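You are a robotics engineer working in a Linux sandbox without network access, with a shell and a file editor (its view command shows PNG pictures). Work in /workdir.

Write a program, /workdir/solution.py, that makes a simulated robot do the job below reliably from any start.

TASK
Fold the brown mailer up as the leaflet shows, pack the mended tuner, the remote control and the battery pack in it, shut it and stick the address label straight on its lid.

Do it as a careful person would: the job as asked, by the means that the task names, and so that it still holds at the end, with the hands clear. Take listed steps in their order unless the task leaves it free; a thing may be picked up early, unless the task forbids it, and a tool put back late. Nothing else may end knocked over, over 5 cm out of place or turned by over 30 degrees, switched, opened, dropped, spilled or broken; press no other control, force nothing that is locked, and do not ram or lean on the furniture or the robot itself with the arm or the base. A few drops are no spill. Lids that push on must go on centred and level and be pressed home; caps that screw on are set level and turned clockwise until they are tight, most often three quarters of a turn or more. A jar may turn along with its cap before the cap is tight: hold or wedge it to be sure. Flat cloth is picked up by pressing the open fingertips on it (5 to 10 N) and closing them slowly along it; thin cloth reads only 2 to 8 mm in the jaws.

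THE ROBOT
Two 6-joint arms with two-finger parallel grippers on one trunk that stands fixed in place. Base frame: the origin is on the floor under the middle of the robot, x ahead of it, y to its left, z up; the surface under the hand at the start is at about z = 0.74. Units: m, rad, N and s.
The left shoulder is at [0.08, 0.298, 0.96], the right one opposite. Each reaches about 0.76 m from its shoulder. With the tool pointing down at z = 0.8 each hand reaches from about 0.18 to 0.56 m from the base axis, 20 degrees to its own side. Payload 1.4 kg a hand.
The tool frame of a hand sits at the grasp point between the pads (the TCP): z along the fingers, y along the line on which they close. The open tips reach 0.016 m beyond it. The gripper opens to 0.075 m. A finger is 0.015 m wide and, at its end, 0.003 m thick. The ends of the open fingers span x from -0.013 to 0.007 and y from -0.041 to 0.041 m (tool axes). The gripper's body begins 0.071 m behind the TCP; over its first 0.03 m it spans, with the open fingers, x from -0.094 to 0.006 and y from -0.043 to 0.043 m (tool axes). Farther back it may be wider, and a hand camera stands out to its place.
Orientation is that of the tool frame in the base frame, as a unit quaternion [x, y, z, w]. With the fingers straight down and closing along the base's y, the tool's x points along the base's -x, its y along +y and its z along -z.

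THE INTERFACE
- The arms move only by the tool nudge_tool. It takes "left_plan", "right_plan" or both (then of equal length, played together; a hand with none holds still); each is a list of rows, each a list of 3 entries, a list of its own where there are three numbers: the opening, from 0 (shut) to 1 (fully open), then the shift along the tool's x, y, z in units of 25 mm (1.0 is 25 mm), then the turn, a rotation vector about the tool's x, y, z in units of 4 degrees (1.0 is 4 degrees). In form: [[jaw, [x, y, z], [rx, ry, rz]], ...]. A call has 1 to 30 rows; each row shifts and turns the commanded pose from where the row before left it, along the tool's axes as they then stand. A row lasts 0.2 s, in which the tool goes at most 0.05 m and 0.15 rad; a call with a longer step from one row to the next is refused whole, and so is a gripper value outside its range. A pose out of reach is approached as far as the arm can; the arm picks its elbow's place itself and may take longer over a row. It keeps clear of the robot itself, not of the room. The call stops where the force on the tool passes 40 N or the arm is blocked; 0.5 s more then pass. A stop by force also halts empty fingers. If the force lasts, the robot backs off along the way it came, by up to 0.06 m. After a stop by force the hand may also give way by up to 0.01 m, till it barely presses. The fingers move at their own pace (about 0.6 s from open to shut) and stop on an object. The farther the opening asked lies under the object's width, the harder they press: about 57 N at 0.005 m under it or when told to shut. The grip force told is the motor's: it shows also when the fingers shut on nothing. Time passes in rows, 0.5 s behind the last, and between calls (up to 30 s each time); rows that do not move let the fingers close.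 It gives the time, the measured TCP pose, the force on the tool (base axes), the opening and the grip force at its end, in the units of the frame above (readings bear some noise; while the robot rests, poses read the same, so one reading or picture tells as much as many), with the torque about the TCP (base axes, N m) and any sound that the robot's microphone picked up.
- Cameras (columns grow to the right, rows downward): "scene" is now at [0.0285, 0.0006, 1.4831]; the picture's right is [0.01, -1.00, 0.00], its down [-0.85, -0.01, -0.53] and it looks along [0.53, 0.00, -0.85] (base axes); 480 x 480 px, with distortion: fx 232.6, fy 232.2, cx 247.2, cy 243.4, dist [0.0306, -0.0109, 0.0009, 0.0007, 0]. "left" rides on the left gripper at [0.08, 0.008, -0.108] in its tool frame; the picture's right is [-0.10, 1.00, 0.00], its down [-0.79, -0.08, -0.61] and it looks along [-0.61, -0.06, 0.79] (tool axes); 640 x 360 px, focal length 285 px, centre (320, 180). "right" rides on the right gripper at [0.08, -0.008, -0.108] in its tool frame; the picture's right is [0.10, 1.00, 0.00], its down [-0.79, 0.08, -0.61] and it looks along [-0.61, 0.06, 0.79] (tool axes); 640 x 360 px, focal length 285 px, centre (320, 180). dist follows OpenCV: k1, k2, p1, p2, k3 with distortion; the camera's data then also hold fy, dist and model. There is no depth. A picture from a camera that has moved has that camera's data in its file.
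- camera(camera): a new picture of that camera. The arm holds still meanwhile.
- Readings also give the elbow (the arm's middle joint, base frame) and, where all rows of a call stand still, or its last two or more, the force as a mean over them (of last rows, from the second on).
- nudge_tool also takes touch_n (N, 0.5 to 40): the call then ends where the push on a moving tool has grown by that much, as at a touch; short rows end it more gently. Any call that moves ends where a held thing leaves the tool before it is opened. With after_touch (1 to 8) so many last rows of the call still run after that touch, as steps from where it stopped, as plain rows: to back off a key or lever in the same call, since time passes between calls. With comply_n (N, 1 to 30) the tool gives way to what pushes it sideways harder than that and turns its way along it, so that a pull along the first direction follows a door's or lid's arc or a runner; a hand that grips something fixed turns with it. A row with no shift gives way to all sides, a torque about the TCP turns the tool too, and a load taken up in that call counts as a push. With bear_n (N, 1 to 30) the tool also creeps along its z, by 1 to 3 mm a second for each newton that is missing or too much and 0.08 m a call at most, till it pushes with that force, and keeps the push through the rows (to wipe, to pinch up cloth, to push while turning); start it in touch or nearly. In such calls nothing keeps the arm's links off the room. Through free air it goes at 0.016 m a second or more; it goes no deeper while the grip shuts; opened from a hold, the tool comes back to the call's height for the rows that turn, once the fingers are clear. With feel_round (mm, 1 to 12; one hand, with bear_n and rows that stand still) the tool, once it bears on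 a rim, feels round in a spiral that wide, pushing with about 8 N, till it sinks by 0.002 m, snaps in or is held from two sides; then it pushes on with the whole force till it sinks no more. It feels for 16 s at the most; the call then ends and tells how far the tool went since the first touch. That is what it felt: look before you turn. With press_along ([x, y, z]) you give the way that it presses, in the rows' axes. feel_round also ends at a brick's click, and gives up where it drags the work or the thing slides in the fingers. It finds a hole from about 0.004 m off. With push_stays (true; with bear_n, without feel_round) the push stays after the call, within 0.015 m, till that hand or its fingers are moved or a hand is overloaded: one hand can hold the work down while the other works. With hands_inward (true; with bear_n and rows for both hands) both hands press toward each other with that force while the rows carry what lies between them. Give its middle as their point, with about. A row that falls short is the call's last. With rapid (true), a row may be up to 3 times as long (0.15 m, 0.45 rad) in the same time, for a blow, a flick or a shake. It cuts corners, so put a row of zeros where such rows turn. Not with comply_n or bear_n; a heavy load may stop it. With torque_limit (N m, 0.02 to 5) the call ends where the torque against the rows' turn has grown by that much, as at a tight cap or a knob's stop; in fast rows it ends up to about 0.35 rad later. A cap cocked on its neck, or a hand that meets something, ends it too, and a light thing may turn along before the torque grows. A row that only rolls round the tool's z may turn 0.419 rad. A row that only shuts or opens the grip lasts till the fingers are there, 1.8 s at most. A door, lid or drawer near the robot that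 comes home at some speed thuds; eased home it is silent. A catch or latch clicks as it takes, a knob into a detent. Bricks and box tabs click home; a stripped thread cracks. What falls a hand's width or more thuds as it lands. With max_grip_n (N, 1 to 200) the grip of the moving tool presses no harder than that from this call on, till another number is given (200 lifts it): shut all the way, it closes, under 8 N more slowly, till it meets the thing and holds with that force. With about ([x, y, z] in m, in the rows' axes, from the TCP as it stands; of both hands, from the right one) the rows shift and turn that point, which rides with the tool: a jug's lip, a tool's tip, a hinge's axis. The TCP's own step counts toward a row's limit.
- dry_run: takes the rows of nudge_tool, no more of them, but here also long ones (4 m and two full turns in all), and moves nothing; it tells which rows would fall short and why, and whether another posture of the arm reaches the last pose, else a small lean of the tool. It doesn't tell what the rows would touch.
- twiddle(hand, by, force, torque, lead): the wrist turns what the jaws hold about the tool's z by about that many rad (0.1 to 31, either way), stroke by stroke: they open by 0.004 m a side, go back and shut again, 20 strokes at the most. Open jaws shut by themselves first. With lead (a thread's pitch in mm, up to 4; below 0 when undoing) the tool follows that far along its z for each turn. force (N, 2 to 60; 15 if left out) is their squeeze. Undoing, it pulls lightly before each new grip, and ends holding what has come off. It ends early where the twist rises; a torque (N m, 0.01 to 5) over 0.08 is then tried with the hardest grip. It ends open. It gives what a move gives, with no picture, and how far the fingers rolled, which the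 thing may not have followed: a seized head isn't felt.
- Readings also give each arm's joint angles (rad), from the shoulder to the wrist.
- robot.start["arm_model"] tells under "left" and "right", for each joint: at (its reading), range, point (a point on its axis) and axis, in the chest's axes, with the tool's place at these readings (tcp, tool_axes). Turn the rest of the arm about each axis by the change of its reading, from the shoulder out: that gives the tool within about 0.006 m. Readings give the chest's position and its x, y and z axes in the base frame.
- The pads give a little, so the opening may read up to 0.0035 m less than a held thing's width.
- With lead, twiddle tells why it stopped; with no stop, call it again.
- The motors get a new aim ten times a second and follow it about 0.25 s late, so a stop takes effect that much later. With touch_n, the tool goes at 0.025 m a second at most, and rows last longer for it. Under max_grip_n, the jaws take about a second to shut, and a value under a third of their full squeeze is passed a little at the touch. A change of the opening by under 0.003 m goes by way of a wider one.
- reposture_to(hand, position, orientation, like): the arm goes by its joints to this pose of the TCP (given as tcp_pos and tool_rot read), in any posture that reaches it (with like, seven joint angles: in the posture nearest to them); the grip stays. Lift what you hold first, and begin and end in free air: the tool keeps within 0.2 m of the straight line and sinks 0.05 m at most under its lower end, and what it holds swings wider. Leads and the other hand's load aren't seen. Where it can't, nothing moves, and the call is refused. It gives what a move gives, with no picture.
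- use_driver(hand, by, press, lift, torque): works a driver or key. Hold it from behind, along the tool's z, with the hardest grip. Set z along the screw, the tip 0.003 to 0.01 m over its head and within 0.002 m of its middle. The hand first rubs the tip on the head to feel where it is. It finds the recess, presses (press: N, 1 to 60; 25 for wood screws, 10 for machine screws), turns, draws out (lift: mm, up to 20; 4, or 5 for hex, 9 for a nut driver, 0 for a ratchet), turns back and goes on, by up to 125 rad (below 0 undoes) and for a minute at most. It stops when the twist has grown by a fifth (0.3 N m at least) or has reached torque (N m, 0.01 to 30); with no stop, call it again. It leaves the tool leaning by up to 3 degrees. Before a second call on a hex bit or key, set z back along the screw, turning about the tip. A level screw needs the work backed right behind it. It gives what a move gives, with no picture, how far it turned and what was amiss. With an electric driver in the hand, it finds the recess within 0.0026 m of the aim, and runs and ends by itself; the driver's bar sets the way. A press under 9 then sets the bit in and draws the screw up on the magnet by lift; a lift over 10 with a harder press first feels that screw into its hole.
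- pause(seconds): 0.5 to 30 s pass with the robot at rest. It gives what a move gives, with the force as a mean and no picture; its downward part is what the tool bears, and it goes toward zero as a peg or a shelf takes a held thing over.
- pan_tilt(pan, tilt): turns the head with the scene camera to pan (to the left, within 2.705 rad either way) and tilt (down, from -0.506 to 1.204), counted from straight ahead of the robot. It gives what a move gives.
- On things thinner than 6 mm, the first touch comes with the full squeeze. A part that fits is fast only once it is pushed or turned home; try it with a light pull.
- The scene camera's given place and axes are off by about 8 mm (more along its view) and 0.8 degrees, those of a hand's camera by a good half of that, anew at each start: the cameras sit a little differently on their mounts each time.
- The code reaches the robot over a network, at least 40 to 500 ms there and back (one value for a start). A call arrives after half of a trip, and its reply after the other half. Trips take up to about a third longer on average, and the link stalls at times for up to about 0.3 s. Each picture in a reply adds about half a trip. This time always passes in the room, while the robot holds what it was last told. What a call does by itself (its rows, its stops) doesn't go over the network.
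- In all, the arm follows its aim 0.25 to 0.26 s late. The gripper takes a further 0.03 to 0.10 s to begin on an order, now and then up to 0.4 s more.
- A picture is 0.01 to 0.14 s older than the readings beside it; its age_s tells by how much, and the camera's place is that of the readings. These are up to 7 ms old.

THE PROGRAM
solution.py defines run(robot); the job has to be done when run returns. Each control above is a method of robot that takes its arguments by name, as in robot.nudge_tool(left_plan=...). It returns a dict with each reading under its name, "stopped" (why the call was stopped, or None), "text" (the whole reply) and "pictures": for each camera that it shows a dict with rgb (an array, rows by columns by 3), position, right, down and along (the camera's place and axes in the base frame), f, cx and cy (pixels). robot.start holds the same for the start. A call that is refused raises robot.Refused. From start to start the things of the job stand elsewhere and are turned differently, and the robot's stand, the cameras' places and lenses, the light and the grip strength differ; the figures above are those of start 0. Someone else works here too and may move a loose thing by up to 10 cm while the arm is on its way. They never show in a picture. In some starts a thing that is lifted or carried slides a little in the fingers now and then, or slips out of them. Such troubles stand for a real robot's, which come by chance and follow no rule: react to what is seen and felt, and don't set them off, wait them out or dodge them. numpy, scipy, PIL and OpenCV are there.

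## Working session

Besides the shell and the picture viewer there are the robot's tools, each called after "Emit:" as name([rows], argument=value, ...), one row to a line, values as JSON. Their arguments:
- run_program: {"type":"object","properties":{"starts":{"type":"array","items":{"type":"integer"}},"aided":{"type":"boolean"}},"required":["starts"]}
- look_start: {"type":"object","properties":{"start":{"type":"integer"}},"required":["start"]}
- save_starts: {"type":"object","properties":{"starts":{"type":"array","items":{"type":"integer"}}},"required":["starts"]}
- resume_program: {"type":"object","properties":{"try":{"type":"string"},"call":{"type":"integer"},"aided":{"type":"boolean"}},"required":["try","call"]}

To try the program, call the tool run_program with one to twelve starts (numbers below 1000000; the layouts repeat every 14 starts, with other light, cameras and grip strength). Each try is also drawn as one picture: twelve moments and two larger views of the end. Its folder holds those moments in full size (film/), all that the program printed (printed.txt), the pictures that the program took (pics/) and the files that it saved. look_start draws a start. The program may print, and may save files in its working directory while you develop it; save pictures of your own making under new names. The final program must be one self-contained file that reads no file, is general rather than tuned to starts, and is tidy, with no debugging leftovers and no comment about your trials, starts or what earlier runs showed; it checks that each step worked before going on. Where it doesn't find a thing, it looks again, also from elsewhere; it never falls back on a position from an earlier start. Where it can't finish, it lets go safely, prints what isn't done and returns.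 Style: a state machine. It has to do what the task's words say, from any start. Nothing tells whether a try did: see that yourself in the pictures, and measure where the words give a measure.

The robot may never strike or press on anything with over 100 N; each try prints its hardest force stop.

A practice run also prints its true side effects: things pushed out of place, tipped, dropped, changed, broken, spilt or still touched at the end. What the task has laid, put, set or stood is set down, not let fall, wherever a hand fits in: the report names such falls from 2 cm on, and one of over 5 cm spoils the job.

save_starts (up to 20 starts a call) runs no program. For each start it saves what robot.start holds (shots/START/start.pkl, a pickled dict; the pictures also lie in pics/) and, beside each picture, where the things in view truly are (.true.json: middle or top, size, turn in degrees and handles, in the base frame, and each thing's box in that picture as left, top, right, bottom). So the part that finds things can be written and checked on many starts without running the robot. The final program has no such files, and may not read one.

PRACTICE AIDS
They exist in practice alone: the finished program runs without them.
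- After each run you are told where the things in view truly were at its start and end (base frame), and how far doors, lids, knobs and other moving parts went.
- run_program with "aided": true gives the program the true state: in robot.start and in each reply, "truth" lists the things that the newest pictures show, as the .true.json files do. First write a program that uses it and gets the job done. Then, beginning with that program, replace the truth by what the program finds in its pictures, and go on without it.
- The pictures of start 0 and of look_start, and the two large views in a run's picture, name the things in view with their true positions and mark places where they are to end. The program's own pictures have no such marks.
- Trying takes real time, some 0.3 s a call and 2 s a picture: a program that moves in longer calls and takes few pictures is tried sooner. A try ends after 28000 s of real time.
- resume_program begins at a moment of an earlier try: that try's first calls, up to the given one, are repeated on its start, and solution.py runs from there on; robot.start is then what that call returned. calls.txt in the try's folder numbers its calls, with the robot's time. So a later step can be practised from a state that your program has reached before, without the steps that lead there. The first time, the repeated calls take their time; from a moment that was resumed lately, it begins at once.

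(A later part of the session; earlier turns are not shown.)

View /workdir/v/a.png

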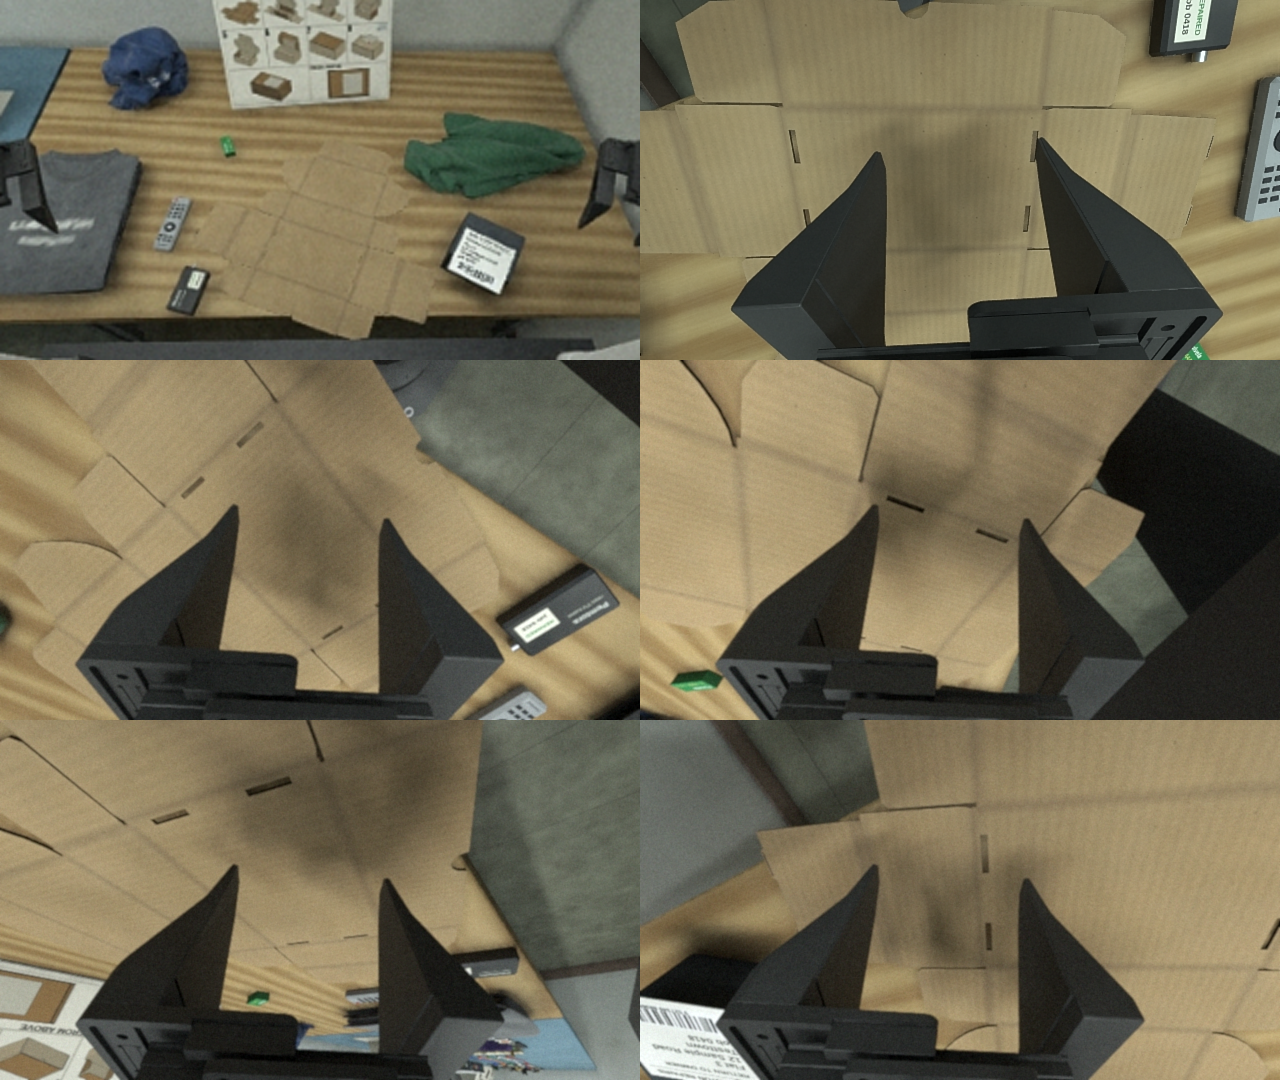

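```bash
cd /workdir && ls && wc -l src/*.py | tail -40 && cat build.sh && cat src/c_blank.py
```

```text
build.sh
clear.py
crop.py
ed.py
ends.sh
fm.py
fw.py
gd.py
gm.py
last.sh
lean.sh
lg.sh
lib.py
lk.py
low.py
mock.py
mont.py
old
ov.py
ow.py
pics
pv.py
reach.py
runs
scan.py
seg.sh
shots
sm.sh
solution.py
src
st.py
start0
t_cal.py
t_cal2.py
t_cal3.py
t_cal4.py
t_dry.py
t_rect.py
t_scene.py
te.py
tf.py
ti.py
tt.py
tv.py
tw.py
v
   354 src/a_motion.py
    44 src/b_cam.py
   243 src/c_blank.py
    50 src/d_mailer.py
   196 src/d_track.py
    52 src/d_wares.py
   152 src/dev.py
   170 src/e_bench.py
     2 src/exp60.py
    17 src/exp61.py
     8 src/exp62.py
     9 src/exp63.py
     9 src/exp64.py
     4 src/exp65.py
    17 src/exp66.py
     3 src/exp67.py
     6 src/exp70.py
     9 src/exp71.py
    19 src/exp72.py
   199 src/g_walls.py
   227 src/h_sides.py
   295 src/i_goods.py
   150 src/j_lid.py
   129 src/k_label.py
    45 src/kin.py
   104 src/z_machine.py
  2513 total
cat src/[a-z]_*.py src/dev.py src/$1.py > solution.py


# ---------------------------------------------------------------- the flat blank
# The mailer's own axes: u from the front wall to the lid, v to the left, origin under the middle of its floor.

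CARD = 0.003
SLOT = 0.0045


def crease_list():
    """The creases, cuts and slots of the flat blank: two ends and the width of the dark band."""
    lines = [((u, -half), (u, half), 0.006) for u, half in ((-0.064, 0.096), (0.064, 0.096), (0.1377, 0.088), (0.262, 0.084))]
    for s in (1, -1):
        lines += [((-0.058, s * 0.103), (0.058, s * 0.103), 0.006), ((-0.056, s * 0.18), (0.056, s * 0.18), 0.012),
                  ((-0.126, s * 0.1002), (-0.072, s * 0.1002), 0.006), ((0.072, s * 0.1002), (0.126, s * 0.1002), 0.006),
                  ((0.146, s * 0.092), (0.254, s * 0.092), 0.006)]
        for t in (1, -1):
            lines += [((t * 0.0662, s * 0.11), (t * 0.0662, s * 0.154), 0.002), ((t * 0.022, s * 0.0968), (t * 0.045, s * 0.0968), SLOT)]
    return lines


def crease_pieces(length):
    """The creases cut in short pieces: middles, directions, widths."""
    pieces = []
    for a, b, width in crease_list():
        a, b = vec(*a, CARD), vec(*b, CARD)
        n = max(1, round(np.linalg.norm(b - a) / length))
        pieces += [(a + (b - a) * (i + 0.5) / n, unit(b - a), width) for i in range(n)]
    return [np.array(column) for column in zip(*pieces)]


class Frame:
    def __init__(self, origin, yaw):
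        self.o, self.yaw, self.R = np.array(origin, float), yaw, rot(Z, yaw)

    def out(self, points):
        return self.o + np.asarray(points, float) @ self.R.T

    def into(self, points):
        return (np.asarray(points, float) - self.o) @ self.R

    def toward(self, other, share):
        return Frame(self.o + share * (other.o - self.o), self.yaw + share * (other.yaw - self.yaw))


def brownness(rgb):
    """Where a picture shows card or wood."""
    r, g, b = cv2.GaussianBlur(rgb, (0, 0), 1.0).astype(np.float32).transpose(2, 0, 1) + 1
    return (r > 1.25 * b) & (r > 1.02 * g) & (g > 1.1 * b) & (r > 55)


def log_grey(view):
    """Log brightness; not a number where the picture is not brown."""
    grey = np.log(view.rgb.astype(np.float32) @ np.float32([0.35, 0.55, 0.1]) + 4)
    grey[~ndimage.binary_erosion(ndimage.binary_closing(brownness(view.rgb), iterations=3))] = np.nan
    return grey


def darkness_map(view, frame, us, vs, step):
    """Narrow dark bands, seen from above on a grid in a frame."""
    u, v = np.meshgrid(np.arange(*us, step), np.arange(*vs, step), indexing="ij")
    points = frame.out(np.stack([u, v, np.full_like(u, CARD)], -1))
    grey = view.warp(points, log_grey(view))
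    known = np.isfinite(grey) & view.inside(view.project(points), 2)
    grey, weight = np.where(known, grey, 0).astype(np.float32), known.astype(np.float32)

    def blur(size):
        return cv2.GaussianBlur(grey, (0, 0), size / step) / (cv2.GaussianBlur(weight, (0, 0), size / step) + 1e-6)

    return np.clip(blur(0.006) - blur(0.002), -0.03, 0.03) * weight


def match_creases(view, near, reach, turns):
    """The blank's frame by a search within reach of near, and how well the creases match there."""
    step, us, vs = 0.002, vec(-0.13, 0.28), vec(-0.2, 0.2)
    shape = (len(np.arange(*us, step)), len(np.arange(*vs, step)))
    drawn, card = np.zeros(shape, np.float32), np.zeros(shape, np.float32)

    def cell(p):
        return round((p[1] - vs[0]) / step), round((p[0] - us[0]) / step)

    for a, b, width in crease_list():
        cv2.line(drawn, cell(a), cell(b), 1.0, max(2, round(width / step) - 1))
    for a, b in (((-0.125, -0.14), (0.125, 0.14)), ((-0.055, -0.2), (0.055, 0.2)), ((0.1, -0.1), (0.28, 0.1))):
        cv2.rectangle(card, cell(a), cell(b), 1.0, -1)
    pattern = (cv2.GaussianBlur(drawn, (0, 0), 1.2) - cv2.GaussianBlur(drawn, (0, 0), 3.5)) * card
    best = (-1.0, near)
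    for turn in turns:
        frame = Frame(near.o, near.yaw + turn)
        dark = darkness_map(view, frame, us + [-reach, reach], vs + [-reach, reach], step)
        energy = cv2.matchTemplate(dark * dark, card, cv2.TM_CCORR) + 2e-5 * card.sum()
        score = cv2.matchTemplate(dark, pattern, cv2.TM_CCORR) / np.sqrt(energy * (pattern ** 2).sum())
        i, j = np.unravel_index(score.argmax(), score.shape)
        if score[i, j] > best[0]:
            best = (score[i, j], Frame(frame.out([i * step - reach, j * step - reach, 0]), frame.yaw))
    return best[1], best[0]


def find_creases(view, frame, reach, length=0.02):
    """Pieces of crease near where a frame puts them: their middles and directions, and the pixels where they are seen."""
    middles, ways, widths = crease_pieces(length)
    across = np.abs(np.cross(Z, ways))
    step = 0.0005
    offsets = np.arange(-reach - 0.024, reach + 0.0241, step)
    along = np.linspace(-0.45, 0.45, 15) * length
    points = frame.out(middles[:, None, None] + along[None, :, None, None] * ways[:, None, None]
                       + offsets[None, None, :, None] * across[:, None, None])
    flat = points.reshape(-1, len(offsets), 3)
    grey = np.where(view.inside(view.project(flat), 2), view.warp(flat, log_grey(view)), np.nan)
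    dips = []
    for width, profile in zip(widths, grey.reshape(points.shape[:3]).mean(1)):
        gap = round((0.5 * width + 0.002) / step)
        smooth = ndimage.gaussian_filter1d(profile, 0.2 * width / step, truncate=2)
        before, after = np.roll(smooth, gap) - smooth, np.roll(smooth, -gap) - smooth
        dip = np.nan_to_num((before + after) / 2 - 0.25 * np.maximum(np.abs(before - after) - 0.1, 0), nan=-1)
        dips.append(dip / 0.06 * (dip < 0.25) if width > 0.005 else dip / 0.1)
    dips = np.array(dips)
    guess = np.zeros(len(dips))
    if reach > 0.004:
        votes = np.clip(dips - 0.2, 0, np.where(widths > 0.005, 1, 2)[:, None])
        for axis in (0, 1):
            group = across[:, axis] > 0.5
            guess[group] = best_shear(votes[group], middles[group], offsets, reach)
    near = np.where(np.abs(offsets - guess[:, None]) <= min(reach, 0.004), dips, -1)
    rows, k = np.arange(len(near)), near.argmax(1).clip(1, len(offsets) - 2)
    good = (near[rows, k] > 0.4) & (np.minimum(near[rows, k - 1], near[rows, k + 1]) > 0) & (widths != SLOT)
    return middles[good], ways[good], view.project(frame.out(middles + offsets[k, None] * across))[good]


def best_shear(votes, middles, offsets, reach):
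    """The offsets, linear over the blank, that collect the most votes."""
    step = offsets[1] - offsets[0]
    weight = votes.max(1) + 1e-6
    places = middles[:, :2] - np.average(middles[:, :2], 0, weight)
    slopes = np.linspace(-1, 1, 17) * min(0.08, 4 * reach)
    a, b, c = np.meshgrid(slopes, slopes, np.arange(-reach, reach, 2 * step), indexing="ij")
    trials = np.c_[a.ravel(), b.ravel()] @ places.T + c.reshape(-1, 1)
    index = np.rint((trials - offsets[0]) / step).astype(int).clip(0, len(offsets) - 1)
    return trials[votes[np.arange(len(votes)), index].sum(1).argmax()]


def line_misses(view, frame, seen, p=None, R=None):
    """By how many pixels the seen pieces lie beside their lines."""
    middles, ways, pixels = seen
    a = view.project(frame.out(middles), p, R)
    d = view.project(frame.out(middles + 0.002 * ways), p, R) - a
    return (d[:, 0] * (pixels - a)[:, 1] - d[:, 1] * (pixels - a)[:, 0]) / (np.linalg.norm(d, axis=1) + 1e-9)


def read_blank(view, frame):
    """Places a view's camera by the creases of the blank that it shows, and keeps those. Tells whether they agree well."""
    p, R = view.p, view.R

    def camera(x):
        return p + x[:3], expm(x[3:]) @ R

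    x, shown = np.zeros(6), match_creases(view, frame, 0.04, np.arange(-8, 9, 2))[0]
    for reach in (0.012, 0.006, 0.004):
        seen, weights = find_creases(view, shown, reach), 1.0
        if len(seen[0]) < 12:
            return False
        for scale in (10.0, 4.0, 2.0, 1.5):
            x = newton_step(lambda x: np.r_[weights * line_misses(view, frame, seen, *camera(x)), x / np.repeat(view.doubt, 3)], x)
            missed = line_misses(view, frame, seen, *camera(x))
            weights = 1 / np.sqrt(1 + (missed / scale) ** 4)
        (view.p, view.R), shown = camera(x), frame
    fitting = np.abs(missed) < 2
    view.seen = [column[fitting] for column in seen]
    return fitting.sum() >= 20 and fitting.mean() > 0.75


# ---------------------------------------------------------------- the arms' true geometry

class HandView(View):
    """A hand camera's picture, placed by the arm's corrected geometry."""
    doubt = (0.015, 0.06)

    def __init__(self, picture, arm):
        super().__init__(picture)
        p, R, _ = arm.fk(arm.q)
        self.arm, self.q, self.width = arm, arm.q - PLAY * arm.way, arm.width
        self.on_tool = R.T @ (self.p - p), R.T @ self.R
        self.place()

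    def mounted(self):
        return self.on_tool[0] + self.arm.mount[:3], expm(self.arm.mount[3:]) @ self.on_tool[1]

    def place(self):
        p, R, _ = self.arm.true_fk(self.q)
        place, axes = self.mounted()
        self.p, self.R = p + R @ place, R @ axes


def finger_corners(width):
    return np.array([[0.0065, s * (width / 2 + 0.0012), 0.0] for s in (1, -1)])


def find_fingertips(views):
    """Pixels of the two fingers' corners, from pictures with the same opening."""
    view = views[0]
    grey = np.percentile([v.rgb[..., 0] for v in views], 70, axis=0).astype(np.float32)
    found = []
    for x, y in view.project(finger_corners(view.width), *view.mounted()).astype(int):
        patch = cv2.resize(grey[y - 20:y + 20, x - 20:x + 20], None, fx=4, fy=4, interpolation=cv2.INTER_CUBIC)
        labels, _ = ndimage.label(patch < (np.percentile(patch, 2) + np.percentile(patch, 70)) / 2)
        rows, columns = np.nonzero(labels == np.bincount(labels[labels > 0]).argmax())
        top = rows < rows.min() + 6
        found.append((vec(columns[top].mean() + 0.5, rows.min()) / 4 - 0.5) + [x - 20, y - 20])
    return np.array(found)


def fit_arms(views, frame, tips):
    """Fits the arms' errors and the blank's frame to the creases and fingertips seen; gives the frame."""
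    first = {view.arm: view for view in views}
    for view in views:
        view.place()

    def apply(x):
        for arm, errors in zip(first, x[3:].reshape(len(first), -1)):
            if not np.array_equal(errors, arm.errors):
                arm.set_errors(errors.copy())
                for view in views:
                    if view.arm is arm:
                        view.place()
        blank = Frame(frame.o + [x[0], x[1], 0], frame.yaw + np.degrees(x[2]))
        return blank, np.concatenate([line_misses(view, blank, view.seen) for view in views])

    def misses(x):
        out = [apply(x)[1] * weights, x[:3] / [0.03, 0.03, 0.05]]
        for arm, view in first.items():
            out.append((arm.errors - ERROR_GUESS) / ERROR_SPREAD)
            if arm in tips:
                out.append(2 * (view.project(finger_corners(view.width), *view.mounted()) - tips[arm]).ravel())
        return np.concatenate(out)

    x, weights = np.concatenate([np.zeros(3)] + [arm.errors for arm in first]), 0.4
    for scale in (20.0, 4.0, 2.0, 1.5, 1.5):
        x = newton_step(misses, x)
        blank, missed = apply(x)
        weights = 0.4 / np.sqrt(1 + (missed / scale) ** 4)
    for arm in first:
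        arm.goal = Pose(*arm.true_fk(arm.q_goal)[:2], arm.goal.jaw)
    return blank
```

```bash
cd /workdir && cat src/e_bench.py src/z_machine.py src/dev.py lib.py; grep -n "SLOT" src/[a-z]_*.py
```

```text
# ---------------------------------------------------------------- working at the mailer

TABLE = 0.74
WINGS = LEFT_WING, RIGHT_WING = ("wing", 1), ("wing", -1)


class Bench(Body):
    def __init__(self, robot):
        super().__init__(robot)
        self.head, self.box, self.folds = None, None, dict.fromkeys(PANELS, 0.0)
        self.fast = {}  # the folds that can no longer move
        self.visits, self.failures = Counter(), Counter()  # by state

    def parked(self, arm):
        return Pose([0.28, arm.side * 0.42, 1.0], ori(arm.side * 20, 12), JAW_MAX)

    def park(self):
        self.move({arm: self.parked(arm) for arm in self.both}, speed=0.2)

    def look(self, arm=None):
        """A picture from a hand or from the head, with the robot's own parts marked."""
        self.settle()
        name = arm.hand if arm else "scene"
        picture = self.robot.camera(camera=name)["pictures"][name]
        view = HandView(picture, arm) if arm else View(picture)
        if self.head and not arm:
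            view.p, view.R = self.head
        grey = view.rgb[..., 0] < 1.5 * view.rgb[..., 2] + 10
        view.robot = grown(silhouette(view, [SLAB] + self.left.parts() + self.right.parts()), 8 if arm else 3) & grey
        return view

    def viewpoint(self, arm, target, turn, pitch, roll, distance):
        """A pose in which the hand's camera looks at a point, pitched no further than the arm needs."""
        for more in range(0, 60, 5):
            R = ori(arm.bearing(target) + arm.side * turn, pitch + more, arm.side * roll)
            pose = Pose(target - R @ (CAMERA + distance * unit([-0.61, 0, 0.79])), R, JAW_MAX)
            pose.p += [max(0, 0.2 - (pose.p + R @ CAMERA)[0], 0.22 - (pose.p + R @ WRIST)[0]), 0, max(0, target[2] + 0.05 - pose.p[2])]
            if arm.reaches(pose):
                break
        return pose

    def find_blank(self):
        """The head looks for the flat blank; gives its picture."""
        self.park()
        for pan, tilt in ((0.0, 1.05), (0.15, 1.15), (-0.15, 0.95)):
            self.take(self.robot.pan_tilt(pan=pan, tilt=tilt))
            self.head, self.still = None, False
            view = self.look()
            self.box = match_creases(view, Frame([0.35, 0, TABLE], 0), 0.2, np.arange(-50, 51, 2))[0]
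            if read_blank(view, self.box):
                return view
        raise Failed("the flat mailer is not to be seen")

    def measure_arms(self):
        """Each hand's camera looks at the blank from several sides, which tells where the fingers truly are."""
        read, tips = [], {}
        for arm in self.both:
            views, nearer = [], min(0, 0.4 * arm.side * self.box.o[1]) * vec(1, -arm.side, 0)
            for u, v, *outlook in ((0.0, 0.0, 15, -15, -10, 0.26), (0.01, 0.03, -25, 5, 20, 0.22), (0.03, 0.0, 5, -10, 70, 0.22),
                                   (0.0, -0.05, 5, 20, 0, 0.23), (0.11, 0.02, 25, 0, -20, 0.24), (0.02, 0.08, 30, -10, -40, 0.21)):
                self.move({arm: self.viewpoint(arm, self.box.out([u, arm.side * v, 0]) + nearer, *outlook)}, speed=0.18)
                views.append(self.look(arm))
                if read_blank(views[-1], self.box):
                    read.append(views[-1])
                    self.box = fit_arms([view for view in read if view.arm is arm], self.box, {})
            tips[arm] = find_fingertips(views)
            self.move({arm: arm.goal.but(by=0.08 * Z)}, {arm: self.parked(arm)}, speed=0.2)
        require(read, "the hands' cameras do not find the mailer")
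        self.box = fit_arms(read, self.box, tips)
        agreeing = [view.arm for view in read if np.median(np.abs(line_misses(view, self.box, view.seen))) < 3]
        require(min(map(agreeing.count, self.both)) >= 5, "the hands' pictures of the mailer do not agree")

    def measure_head(self, earlier):
        """Places the head's camera by the blank, which must not have moved since an earlier picture; gives the new one."""
        view = self.look()
        require(read_blank(view, self.box) and np.median(np.abs(line_misses(view, self.box, earlier.seen))) < 0.6,
                "the mailer moved while the arms were measured")
        self.head = view.p, view.R
        return view

    def match_mailer(self, reach, guesses):
        """All cameras look where the mailer lies and how its panels stand, searching from guessed folds by {panel: degrees either way}."""
        views = [self.look(arm) for arm in (*self.both, None)]
        reach = {panel: deg for panel, deg in reach.items() if panel not in self.fast}
        frame, folds, fit = max((track_mailer(views, self.box, {**guess, **self.fast}, reach) for guess in guesses), key=lambda found: found[2])
        require(fit > 0.2, "the mailer does not look as it should")
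        self.box = frame
        self.folds.update({panel: folds[panel] for panel in ("lid", *WINGS, *reach)} | self.fast)

    def locate(self, *loose, within=0.05):
        """Looks at the mailer; the loose panels may stand well off where they are expected."""
        before = self.box
        self.match_mailer({"back": 6} | {panel: {"back": 12, "front": 12, "lid": 18}.get(panel, 32) for panel in loose}, [self.folds])
        require(np.linalg.norm(self.box.o - before.o) < within, "the mailer has moved")

    # -- poses and small skills

    def at(self, p, R, jaw=0.0, push=(0, 0, 0), finger=0):
        """A pose given in the mailer's axes; with finger 1 or -1, p is the place of that fingertip."""
        R = self.box.R @ R
        return Pose(self.box.out(p) - finger * jaw / 2 * R[:, 1], R, jaw, self.box.R @ vec(*push))

    def on(self, panel, folds, p, R, jaw=0.0, push=(0, 0, 0), finger=0):
        """A pose given on the flat blank, carried along with a panel."""
        turn, shift = placement(panel, folds)
        return self.at(turn @ vec(*p) + shift, turn @ R, jaw, turn @ vec(*push), finger)

    def hold_down(self, arm, pose, force):
        self.move({arm: pose.but(0.012 * Z)}, speed=0.15)
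        self.move({arm: pose}, speed=0.025)
        self.move({arm: pose.but(push=-force * Z)})

    def let_up(self, arm, height=0.03):
        self.move({arm: arm.goal.but()}, {arm: arm.goal.but(height * Z)})

    def let_go(self, arms, jaw):
        """Hands ease off where they are and open."""
        self.move({arm: arm.now for arm in arms}, lead=0)
        self.move({arm: arm.goal.but(jaw=jaw) for arm in arms}, rest=3, lead=0, max_grip_n=200)

    def lies_at(self, goal, distance=0.012, angle=4):
        return np.linalg.norm(goal.o - self.box.o) < distance and abs(goal.yaw - self.box.yaw) < angle

    def slide(self, arms, goal, down=0.0):
        """Hands that have hold of the mailer slide it to a frame."""
        start = self.box
        grips = {arm: (start.into(arm.goal.p), start.R.T @ arm.goal.R, arm.goal.jaw, -down * Z) for arm in arms}
        keys = []
        for share in np.linspace(0.2, 1, 5):
            self.box = start.toward(goal, share)
            keys.append({arm: self.at(*grip) for arm, grip in grips.items()})
        self.move(*keys, speed=0.07)

    def slide_home(self, arm, goal):
        """A hand that has hold of the mailer slides it till it is seen to lie at a frame."""
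        for _ in range(3):
            if self.lies_at(goal):
                return
            self.slide([arm], goal)
            self.locate()

    def bear_on(self, arm, force):
        """A hand that has hold of the mailer presses it on the table."""
        self.move({arm: arm.goal.but(push=-0.6 * force * Z)}, speed=0.04)
        self.move({arm: arm.goal.but(arm.now.p - arm.goal.p, push=-force * Z)})

    def drag(self, goal, u, v, z):
        """Both hands press on the mailer, one each side of its middle, and slide it to a frame."""
        def spot(arm, share):
            return self.box.toward(goal, share).out([u, arm.side * v, z])

        def hands(share, up=0.0, down=0.0, pull=0.0):
            return {arm: Pose(spot(arm, share) + up * Z, ori(-arm.side * 60, 24), 0.0,
                              pull * unit(spot(arm, share + 0.01) - spot(arm, share)) - down * Z) for arm in self.both}

        for _ in range(3):
            if self.lies_at(goal):
                return
            self.move(hands(0, 0.06), speed=0.2)
            self.locate()
            self.move(hands(0, 0.012))
            self.move(hands(0), hands(0, down=4), speed=0.025)
            self.move(*[hands(share, down=4, pull=2) for share in np.linspace(0, 1, 6)], speed=0.06)
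            self.catch_up(self.both)
            self.move(hands(1), hands(1, 0.07))
            self.box = goal
            self.locate(within=0.2)
        require(self.lies_at(goal, 0.02, 7), "the mailer could not be slid into place")


# ---------------------------------------------------------------- the state machine
# Each state is a method that gives the name of the next one. A state that fails leads to release and assess,
# which go back to the state that fits what is seen.

MOST_VISITS, MOST_FAILURES, MOST_FAILURES_IN_ALL = 20, 5, 14
CARRYING_PANELS = ("front", "back", "lid", *[(name, s) for name in ("outer", "top") for s in (1, -1)])


class Job(Label):
    surveyed = False

    def step(self, state):
        self.visits[state] += 1
        try:
            require(self.visits[state] <= MOST_VISITS, "it gets no further")
            return getattr(self, state)()
        except (Failed, ValueError, self.robot.Refused) as trouble:
            print(f"{state}: {trouble}")
        self.failures[state] += 1
        if state == "give_up":
            return "done"
        return "release" if self.failures[state] < MOST_FAILURES and sum(self.failures.values()) < MOST_FAILURES_IN_ALL else "give_up"

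    def survey(self):
        first_view = self.find_blank()
        self.measure_arms()
        view = self.measure_head(first_view)
        self.goods = {thing: self.seek(thing, self.left, TABLE, view) for thing in BERTHS}
        self.map_table(view)
        self.choose_places()
        self.surveyed = True
        return "make_room"

    def release(self):
        """The hands ease off, let go of all but the label, back away and park; one that holds the mailer goes last."""
        for arm in self.both:
            arm.aim_is_reading(self.reply)
            arm.q_goal, arm.goal = arm.q.copy(), arm.now
        self.agree_on_aims()
        if self.carried:
            with suppress(Failed):
                self.take_back()
        for arm in sorted(self.both, key=lambda arm: holds(arm, (ONE_CARD[0], THREE_CARDS[1]))):
            if np.linalg.norm(arm.goal.p - self.parked(arm).p) > 0.05:
                jaw = 0.0 if self.peeled_from and arm is self.right else min(arm.width + 0.025, JAW_MAX)
                self.move({arm: arm.goal.but(jaw=jaw)}, rest=4, lead=0, max_grip_n=200)
                back = arm.goal.but(0.005 * Z - 0.08 * arm.goal.R[:, 2])
                self.move({arm: back}, {arm: back.but(np.clip(TABLE + 0.18 - back.p[2], 0.01, 0.07) * Z)}, speed=0.06)
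                self.move(*[{arm: pose} for pose in arm.by_joints(self.parked(arm).but(jaw=jaw))])
        return "check_feeder" if self.peeled_from else "assess" if self.surveyed else "survey"

    def assess(self):
        """All cameras look how far the mailer is folded, now that its panels are free to spring back."""
        sprung = {panel: min(deg, 75 if panel in WINGS or "ear" in panel[0] else 45) for panel, deg in self.folds.items()}
        guesses = [dict(self.folds), sprung, {**sprung, "back": min(self.folds["back"], 70)}]
        with suppress(Failed):
            self.match_mailer({}, guesses)
        turn = 60 - 12 * ((self.visits["assess"] - 1) % 3)
        self.move({arm: Pose(self.box.o + (-0.04, arm.side * 0.27, 0.17), ori(-arm.side * turn, 25), JAW_MAX) for arm in self.both}, speed=0.2)
        self.match_mailer(dict.fromkeys(CARRYING_PANELS, 50), guesses)
        self.match_mailer({panel: 8 if panel in CARRYING_PANELS else 20 if panel in WINGS and self.goods else 70 for panel in HINGED}, [self.folds])
        self.park()
        return self.folding_state() if self.rolling_hand else self.closing_state()

    def folding_state(self):
        arm, folds = self.rolling_hand, self.folds
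        if folds["outer", arm.side] > 80 and folds["top", arm.side] + folds["inner", arm.side] > 150:
            return "finish_side" if self.clicks >= (2 if self.failures["latch_side"] < 2 else 1) else "retake_side"
        if arm is self.right:
            return "change_sides"
        return "retake_wing" if folds["back"] + folds["lid"] > 12 else "make_room"

    def closing_state(self):
        if self.goods:
            return "reach_in" if self.lies_at(self.packing_place, 0.025, 8) else "turn_tray"
        if self.is_shut():
            return "finish_lid"
        if self.folds["lid"] < 54:
            return "bend_lid_wings"
        return "return_to_lid" if folded("tuck", self.folds, 0.329 * X)[0] > -0.075 else "lift_lid"

    def give_up(self):
        self.release()
        return "done"

    def left_undone(self):
        if self.rolling_hand:
            yield "the mailer is not folded up"
        for thing in self.goods:
            yield f"the {thing.name} is not packed"
        if "lid" not in self.fast:
            yield "the lid is not shut"
        if not self.label_is_straight:
            yield "the address label is not stuck straight on the lid"


def run(robot):
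    job, state = Job(robot), "survey"
    while state != "done":
        state = job.step(state)
    undone = list(job.left_undone())
    print("Not done: " + "; ".join(undone) if undone else "The mailer is folded, packed, shut and labelled.")

# ---------------------------------------------------------------- development helpers
import pickle, time, io, copy, traceback
_cks = open('cks.pkl', 'wb')
np.set_printoptions(precision=4, suppress=True, linewidth=220)
SHORT = {'front wall': 'F', 'back wall': 'B', 'lid': 'Lid', 'tuck flap': 'T', 'left front ear': 'lfe', 'right front ear': 'rfe', 'left back ear': 'lbe', 'right back ear': 'rbe',
         'left outer wall': 'lo', 'left wall top': 'lt', 'left inner wall': 'li', 'right outer wall': 'ro', 'right wall top': 'rt', 'right inner wall': 'ri', 'left lid wing': 'lw', 'right lid wing': 'rw'}
TR = {}
FRESH = set(); SEEN = set()
_log = open('log.txt', 'w')
_print = print
def print(*a):
    _print(*a, file=_log, flush=True)
def note(r):
    FRESH.clear()
    for t in r.get('truth') or []:
        TR[t['name']] = t; FRESH.add(t['name']); SEEN.add(t['name'])
    extra = [l for l in r['text'].split('\n') if not l.startswith(('t:', 'left_', 'right_', 'chest', 'head', 'left joints', 'right joints', 'taken', 'stops so far'))]
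    if extra: print('   !!', ' | '.join(extra)[:400])
_take = Body.take
def take(self, r):
    _take(self, r); note(r)
    for a in self.arms.values():
        if getattr(a, 'miss', 0) > 0.002: print('   !! miss', a.hand, round(a.miss * 1000), np.degrees(a.q_goal).round().astype(int)); a.miss = 0
    b = io.BytesIO(); keep = self.__dict__.pop('views', None); _P(b).dump((self, dict(TR), self.robot.n))
    if keep is not None: self.views = keep
    pickle.dump((self.robot.n, b.getvalue()), _cks); _cks.flush()
    if HALT and r['stopped'] and ('limit' in r['text'] or 'blocked' in r['text']): show(self, 'HALT'); raise SystemExit
HALT = False
Body.take = take
def true_box():
    t = TR['brown mailer']
    return vec(*t['centre'][:2], 0.74), rot(Z, t['yaw'] + 90)
def show(b, tag='', who='lr'):
    t = TR['brown mailer']; o, R = b.box.o, b.box.R
    s = ' '.join(f"{v}={TR['brown mailer ' + k]['now']:.0f}" for k, v in SHORT.items() if 'brown mailer ' + k in FRESH and abs(TR['brown mailer ' + k]['now'] - SHOWN.get(k, 0)) > 1.2 and not SHOWN.update({k: TR['brown mailer ' + k]['now']}))
    f = lambda v: '(' + ','.join(f'{round(x * 1000)}' for x in v) + ')'
    print(f"#{b.robot.n} {tag}: {f(t['centre'][:2])}y{t['yaw'] + 90:.0f}{' t%d' % t['tilt'] if t['tilt'] else ''} {s} |", ' '.join(f"{a.hand[0]}e{f(R.T @ (a.now.p - a.goal.p))}F{f(R.T @ a.force / 1000)}" + (f'w{a.width * 1000:.1f}' if 0.0005 < a.width < 0.015 else '') for a in b.arms.values() if a.hand[0] in who))
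SHOWN = {}
class Spy:
    def __init__(s, robot): s.r = robot; s.n = 0; s.start = robot.start; s.Refused = robot.Refused; note(robot.start)
    def __getattr__(s, k):
        def f(**kw):
            s.n += 1
            r = getattr(s.r, k)(**kw)
            if k == 'camera': note(r)
            return r
        return f
class _P(pickle.Pickler):
    def persistent_id(s, o):
        if isinstance(o, Spy): return 'robot'
        if isinstance(o, type) and o.__module__ == Spy.__module__ and globals().get(o.__name__) is o: return o.__name__
def freeze(o, name):
    with open(name, 'wb') as f: _P(f).dump(o)
def thaw(name, robot=None):
    u = pickle.Unpickler.__new__(type('U', (pickle.Unpickler,), {'persistent_load': lambda s, k: robot if k == 'robot' else globals()[k]}))
    u.__init__(open(name, 'rb') if isinstance(name, str) else io.BytesIO(name)); return u.load()
def ck(j, name):
    freeze((j, dict(TR), j.robot.n), f'ck_{name}.pkl'); print(f'## checkpoint {name}: call {j.robot.n} t {j.reply["t"]}')
def stored(path, call):
    f = open(f'/workdir/runs/{path}/cks.pkl', 'rb'); got = None
    while f.peek(1):
        n, b = pickle.load(f)
        if n <= call: got = b
    return got
def resume(robot, path, call=None):
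    spy = Spy(robot); fresh = dict(TR)
    j, tr, spy.n = thaw(stored(path, call) if call else '/workdir/runs/' + path + '.pkl', spy); TR.update(tr); TR.update(fresh)
    spy.n = call or spy.n
    if hasattr(type(robot), 'adopt'): robot.adopt(j)
    return j
def retrack(j):
    if hasattr(type(j.robot.r),'adopt'): return
    t=TR['brown mailer']
    if not hasattr(j,'bias'): j.bias=(j.box.o[:2]-t['centre'][:2],j.box.yaw-t['yaw'])
    j.box=Frame([*(j.bias[0]+t['centre'][:2]),TABLE],j.bias[1]+t['yaw'])

import sys
_move = Body.move
def move(self, *keys, **kw):
    fr = sys._getframe(1)
    while fr.f_code.co_name in ('move', 'grip'): fr = fr.f_back
    try: _move(self, *keys, **kw)
    finally:
        if self.box is not None and TR: show(self, f'{fr.f_code.co_name}+{fr.f_lineno - fr.f_code.co_firstlineno}', ''.join(a.hand[0] for a in self.both if any(a in k for k in keys)))
Body.move = move
def mocked(j): return hasattr(type(j.robot.r), 'adopt')
def true_name(k):
    n, s = (k, 0) if isinstance(k, str) else k
    return 'brown mailer ' + {0: '', 1: 'left ', -1: 'right '}[s] + {'front': 'front wall', 'back': 'back wall', 'tuck': 'tuck flap', 'outer': 'outer wall', 'top': 'wall top', 'inner': 'inner wall', 'wing': 'lid wing'}.get(n, n)
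_data = open('looks.pkl', 'wb')
_track, _match = track_mailer, Bench.match_mailer
def match_mailer(j, reach, guesses):
    global track_mailer
    if mocked(j): return
    fr = sys._getframe(1)
    if fr.f_code.co_name == 'locate': fr = fr.f_back
    tag = f'{fr.f_code.co_name}+{fr.f_lineno - fr.f_code.co_firstlineno}'; SEEN.clear(); first = []
    loose = tuple(k for k in reach if reach[k] > 6)
    def track_mailer(views, frame, folds, reach):
        t0 = time.process_time(); B, f, q = _track(views, frame, folds, reach); t0 = time.process_time() - t0
        if not first:
            first.append(1); views = [copy.copy(v) for v in views]
            for v in views: v.rgb = cv2.imencode('.jpg', v.rgb, [cv2.IMWRITE_JPEG_QUALITY, 97])[1]; v.robot = None
            b = io.BytesIO(); _P(b).dump((j, views, loose, {k: TR[k] for k in SEEN})); pickle.dump((j.robot.n, tag, b.getvalue()), _data); _data.flush()
        s = ''
        if 'brown mailer' in SEEN:
            t = TR['brown mailer']; T = Frame([*(t['centre'][:2] + j.bias[0]), TABLE], t['yaw'] + j.bias[1])
            s = 'err(%.0f,%.0f,%.1f) ' % (*T.into(B.o)[:2] * 1e3, B.yaw - T.yaw)
        tf = {k: TR[true_name(k)]['now'] for k in f if true_name(k) in SEEN}
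        print(f'   LOOK#{j.robot.n} {tag} q{q:.2f} {t0:.1f}s mv(%.0f,%.0f,%.0f)' % (*frame.into(B.o)[:2] * 1e3, B.yaw - frame.yaw), s + ' '.join(f"{SHORT[true_name(k)[13:]]}={f[k]:.0f}" + (f'/{tf[k]:.0f}' if k in tf else '') for k in f if k in loose and k in reach or k in ('back', 'lid', 'tuck', *WINGS) and abs(f[k] - tf.get(k, folds[k])) > 4))
        return B, f, q
    _match(j, reach, guesses)
Bench.match_mailer = match_mailer
_places = Job.choose_places
def choose_places(j):
    _places(j); print('PLAN', j.flat_place.o[:2].round(3), [np.degrees(a.offset).round(1) for a in j.both if not mocked(j)])
    if TR: t = TR['brown mailer']; j.bias = (j.box.o[:2] - t['centre'][:2], j.box.yaw - t['yaw']); print('bias', j.bias)
Job.choose_places = choose_places
_parking = Job.plan_parking
def plan_parking(j, thing, *zones):
    t0 = time.process_time(); f = j.goods[thing]
    r = _parking(j, thing, *zones)
    if not r: print('PLAN fails', thing.name, f.o, f.yaw, f'{time.process_time() - t0:.0f}s'); return
    print('PLAN', thing.name, f.o[:2].round(2), round(wrap(f.yaw, 180)), r[0], '->', r[1].o[:2].round(2), round(r[1].yaw), f'{time.process_time() - t0:.0f}s'); return r
Job.plan_parking = plan_parking
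_find = find_thing
def find_thing(view, thing, near, *a):
    F, m = _find(view, thing, near, *a); t = TR.get(thing.name) if thing.name in FRESH else None
    print(f'   FIND {thing.name[:6]} {getattr(getattr(view, "arm", 0), "hand", "scene")} m{m:.2f}', (F.o[:2] * 1e3).round(), f'{F.yaw:.1f}',
          'err(%.0f,%.0f,%.1f) z%.3f t%d' % (*(F.o[:2] - t['centre'][:2]) * 1e3, wrap(F.yaw - t['yaw'], 90), t['centre'][2], t['tilt']) if t else '')
    return F, m
COUNT = {}
def machine(j, state, until=()):
    global holds, STATE
    if mocked(j):
        holds = lambda *a: True
        globals()['require'] = lambda *a: None
        Body.clicks = property(lambda s: s.robot.n, lambda s, v: None)
    while state not in (*until, 'done'):
        print(f'## {state} call {j.robot.n} t {j.reply["t"]:.0f}', time.strftime('%H:%M:%S'))
        STATE = state; state = j.step(state)
        if state in ('release', 'give_up'):
            print('## FAILED', STATE); j.look(); j.look(j.left); j.look(j.right)
        if state == 'release' and (j.failures.total() > DEV_FAILS or j.reply['t'] > DEV_TIME) or j.reply['t'] > DEV_TIME + 350 and STATE != 'give_up' and state != 'done': state = 'give_up'
    print(f'## {state} call {j.robot.n} t {j.reply["t"]:.0f}', time.strftime('%H:%M:%S'), dict(j.failures), list(j.left_undone()))
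DEV_FAILS, DEV_TIME = 4, 1500
def pick(robot, *points):
    for path, call in points:
        TR.clear(); j = resume(robot, path, call)
        if abs(j.reply['t'] - robot.start['t']) < 0.3: return j
    raise SystemExit('no checkpoint at %f' % robot.start['t'])
"""offline access to the program's code: from lib import *"""
import os,sys
os.makedirs('/tmp/lib',exist_ok=True); _d=os.getcwd(); os.chdir('/tmp/lib')
import glob as _g
_src=''.join(open(os.environ.get('TRACK',f) if f.endswith('d_track.py') else f).read() for f in sorted(_g.glob('/workdir/src/[a-z]_*.py'))+['/workdir/src/dev.py'])
for _a in os.environ.get('SUBS','').split(';;'):
    if _a: _x,_y=_a.split('=>'); assert _x in _src,_x; _src=_src.replace(_x,_y)
exec(compile(_src,'src','exec')); os.chdir(_d); print=_print
def save(img,name='/workdir/v/a.png'):
    if os.path.exists(name): os.remove(name)
    cv2.imwrite(name,np.ascontiguousarray(img[...,::-1]) if img.ndim==3 else img)
def grid(ims,cols):
    h=max(i.shape[0] for i in ims);w=max(i.shape[1] for i in ims);rows=-(-len(ims)//cols)
    o=np.zeros((rows*h,cols*w,3),np.uint8)
    for k,i in enumerate(ims):
        if i.ndim==2:i=np.dstack([i]*3)
        o[k//cols*h:k//cols*h+i.shape[0],k%cols*w:k%cols*w+i.shape[1]]=i
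    return o
import json
def shot(n):
    st=pickle.load(open(f'/workdir/shots/{n}/start.pkl','rb'));T={}
    for c in ['scene','left','right']:
        for t in json.load(open(f'/workdir/shots/{n}/pics/000_{c}.true.json'))['things']: T[t['name']]=t
    t=T['brown mailer'];return st,T,Frame([*t['centre'][:2],0.74],t['yaw']+90)
def topview(v,B,us,vs,step,z=0.0):
    u,w=np.meshgrid(np.arange(us[1],us[0],-step),np.arange(vs[1],vs[0],-step),indexing='ij')
    return v.warp(B.out(np.stack([u,w,np.full_like(u,z)],-1))).copy()
def looks(run):
    f=open(f'/workdir/runs/{run}/looks.pkl','rb')
    while f.peek(1): yield pickle.load(f)
src/c_blank.py:7:SLOT = 0.0045
src/c_blank.py:18:            lines += [((t * 0.0662, s * 0.11), (t * 0.0662, s * 0.154), 0.002), ((t * 0.022, s * 0.0968), (t * 0.045, s * 0.0968), SLOT)]
src/c_blank.py:126:    good = (near[rows, k] > 0.4) & (np.minimum(near[rows, k - 1], near[rows, k + 1]) > 0) & (widths != SLOT)
src/h_sides.py:6:SLOT = 0.0095  # an opening in which two ears can slide
src/h_sides.py:72:        self.move(self.beside(right, 0.032, 0.1, 0.032, 0, 50, SLOT), rest=3, speed=0.012)
src/h_sides.py:73:        self.move(self.astride(right, SLOT, pitch=52), self.astride(right, SLOT, 6, pitch=54), speed=0.025)
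src/h_sides.py:89:        self.move(round_wing(84, 0.006, wing=0), {**round_wing(92, 0.006, wing=0), **self.astride(right, SLOT, 8)}, speed=0.04, rest=2)
```

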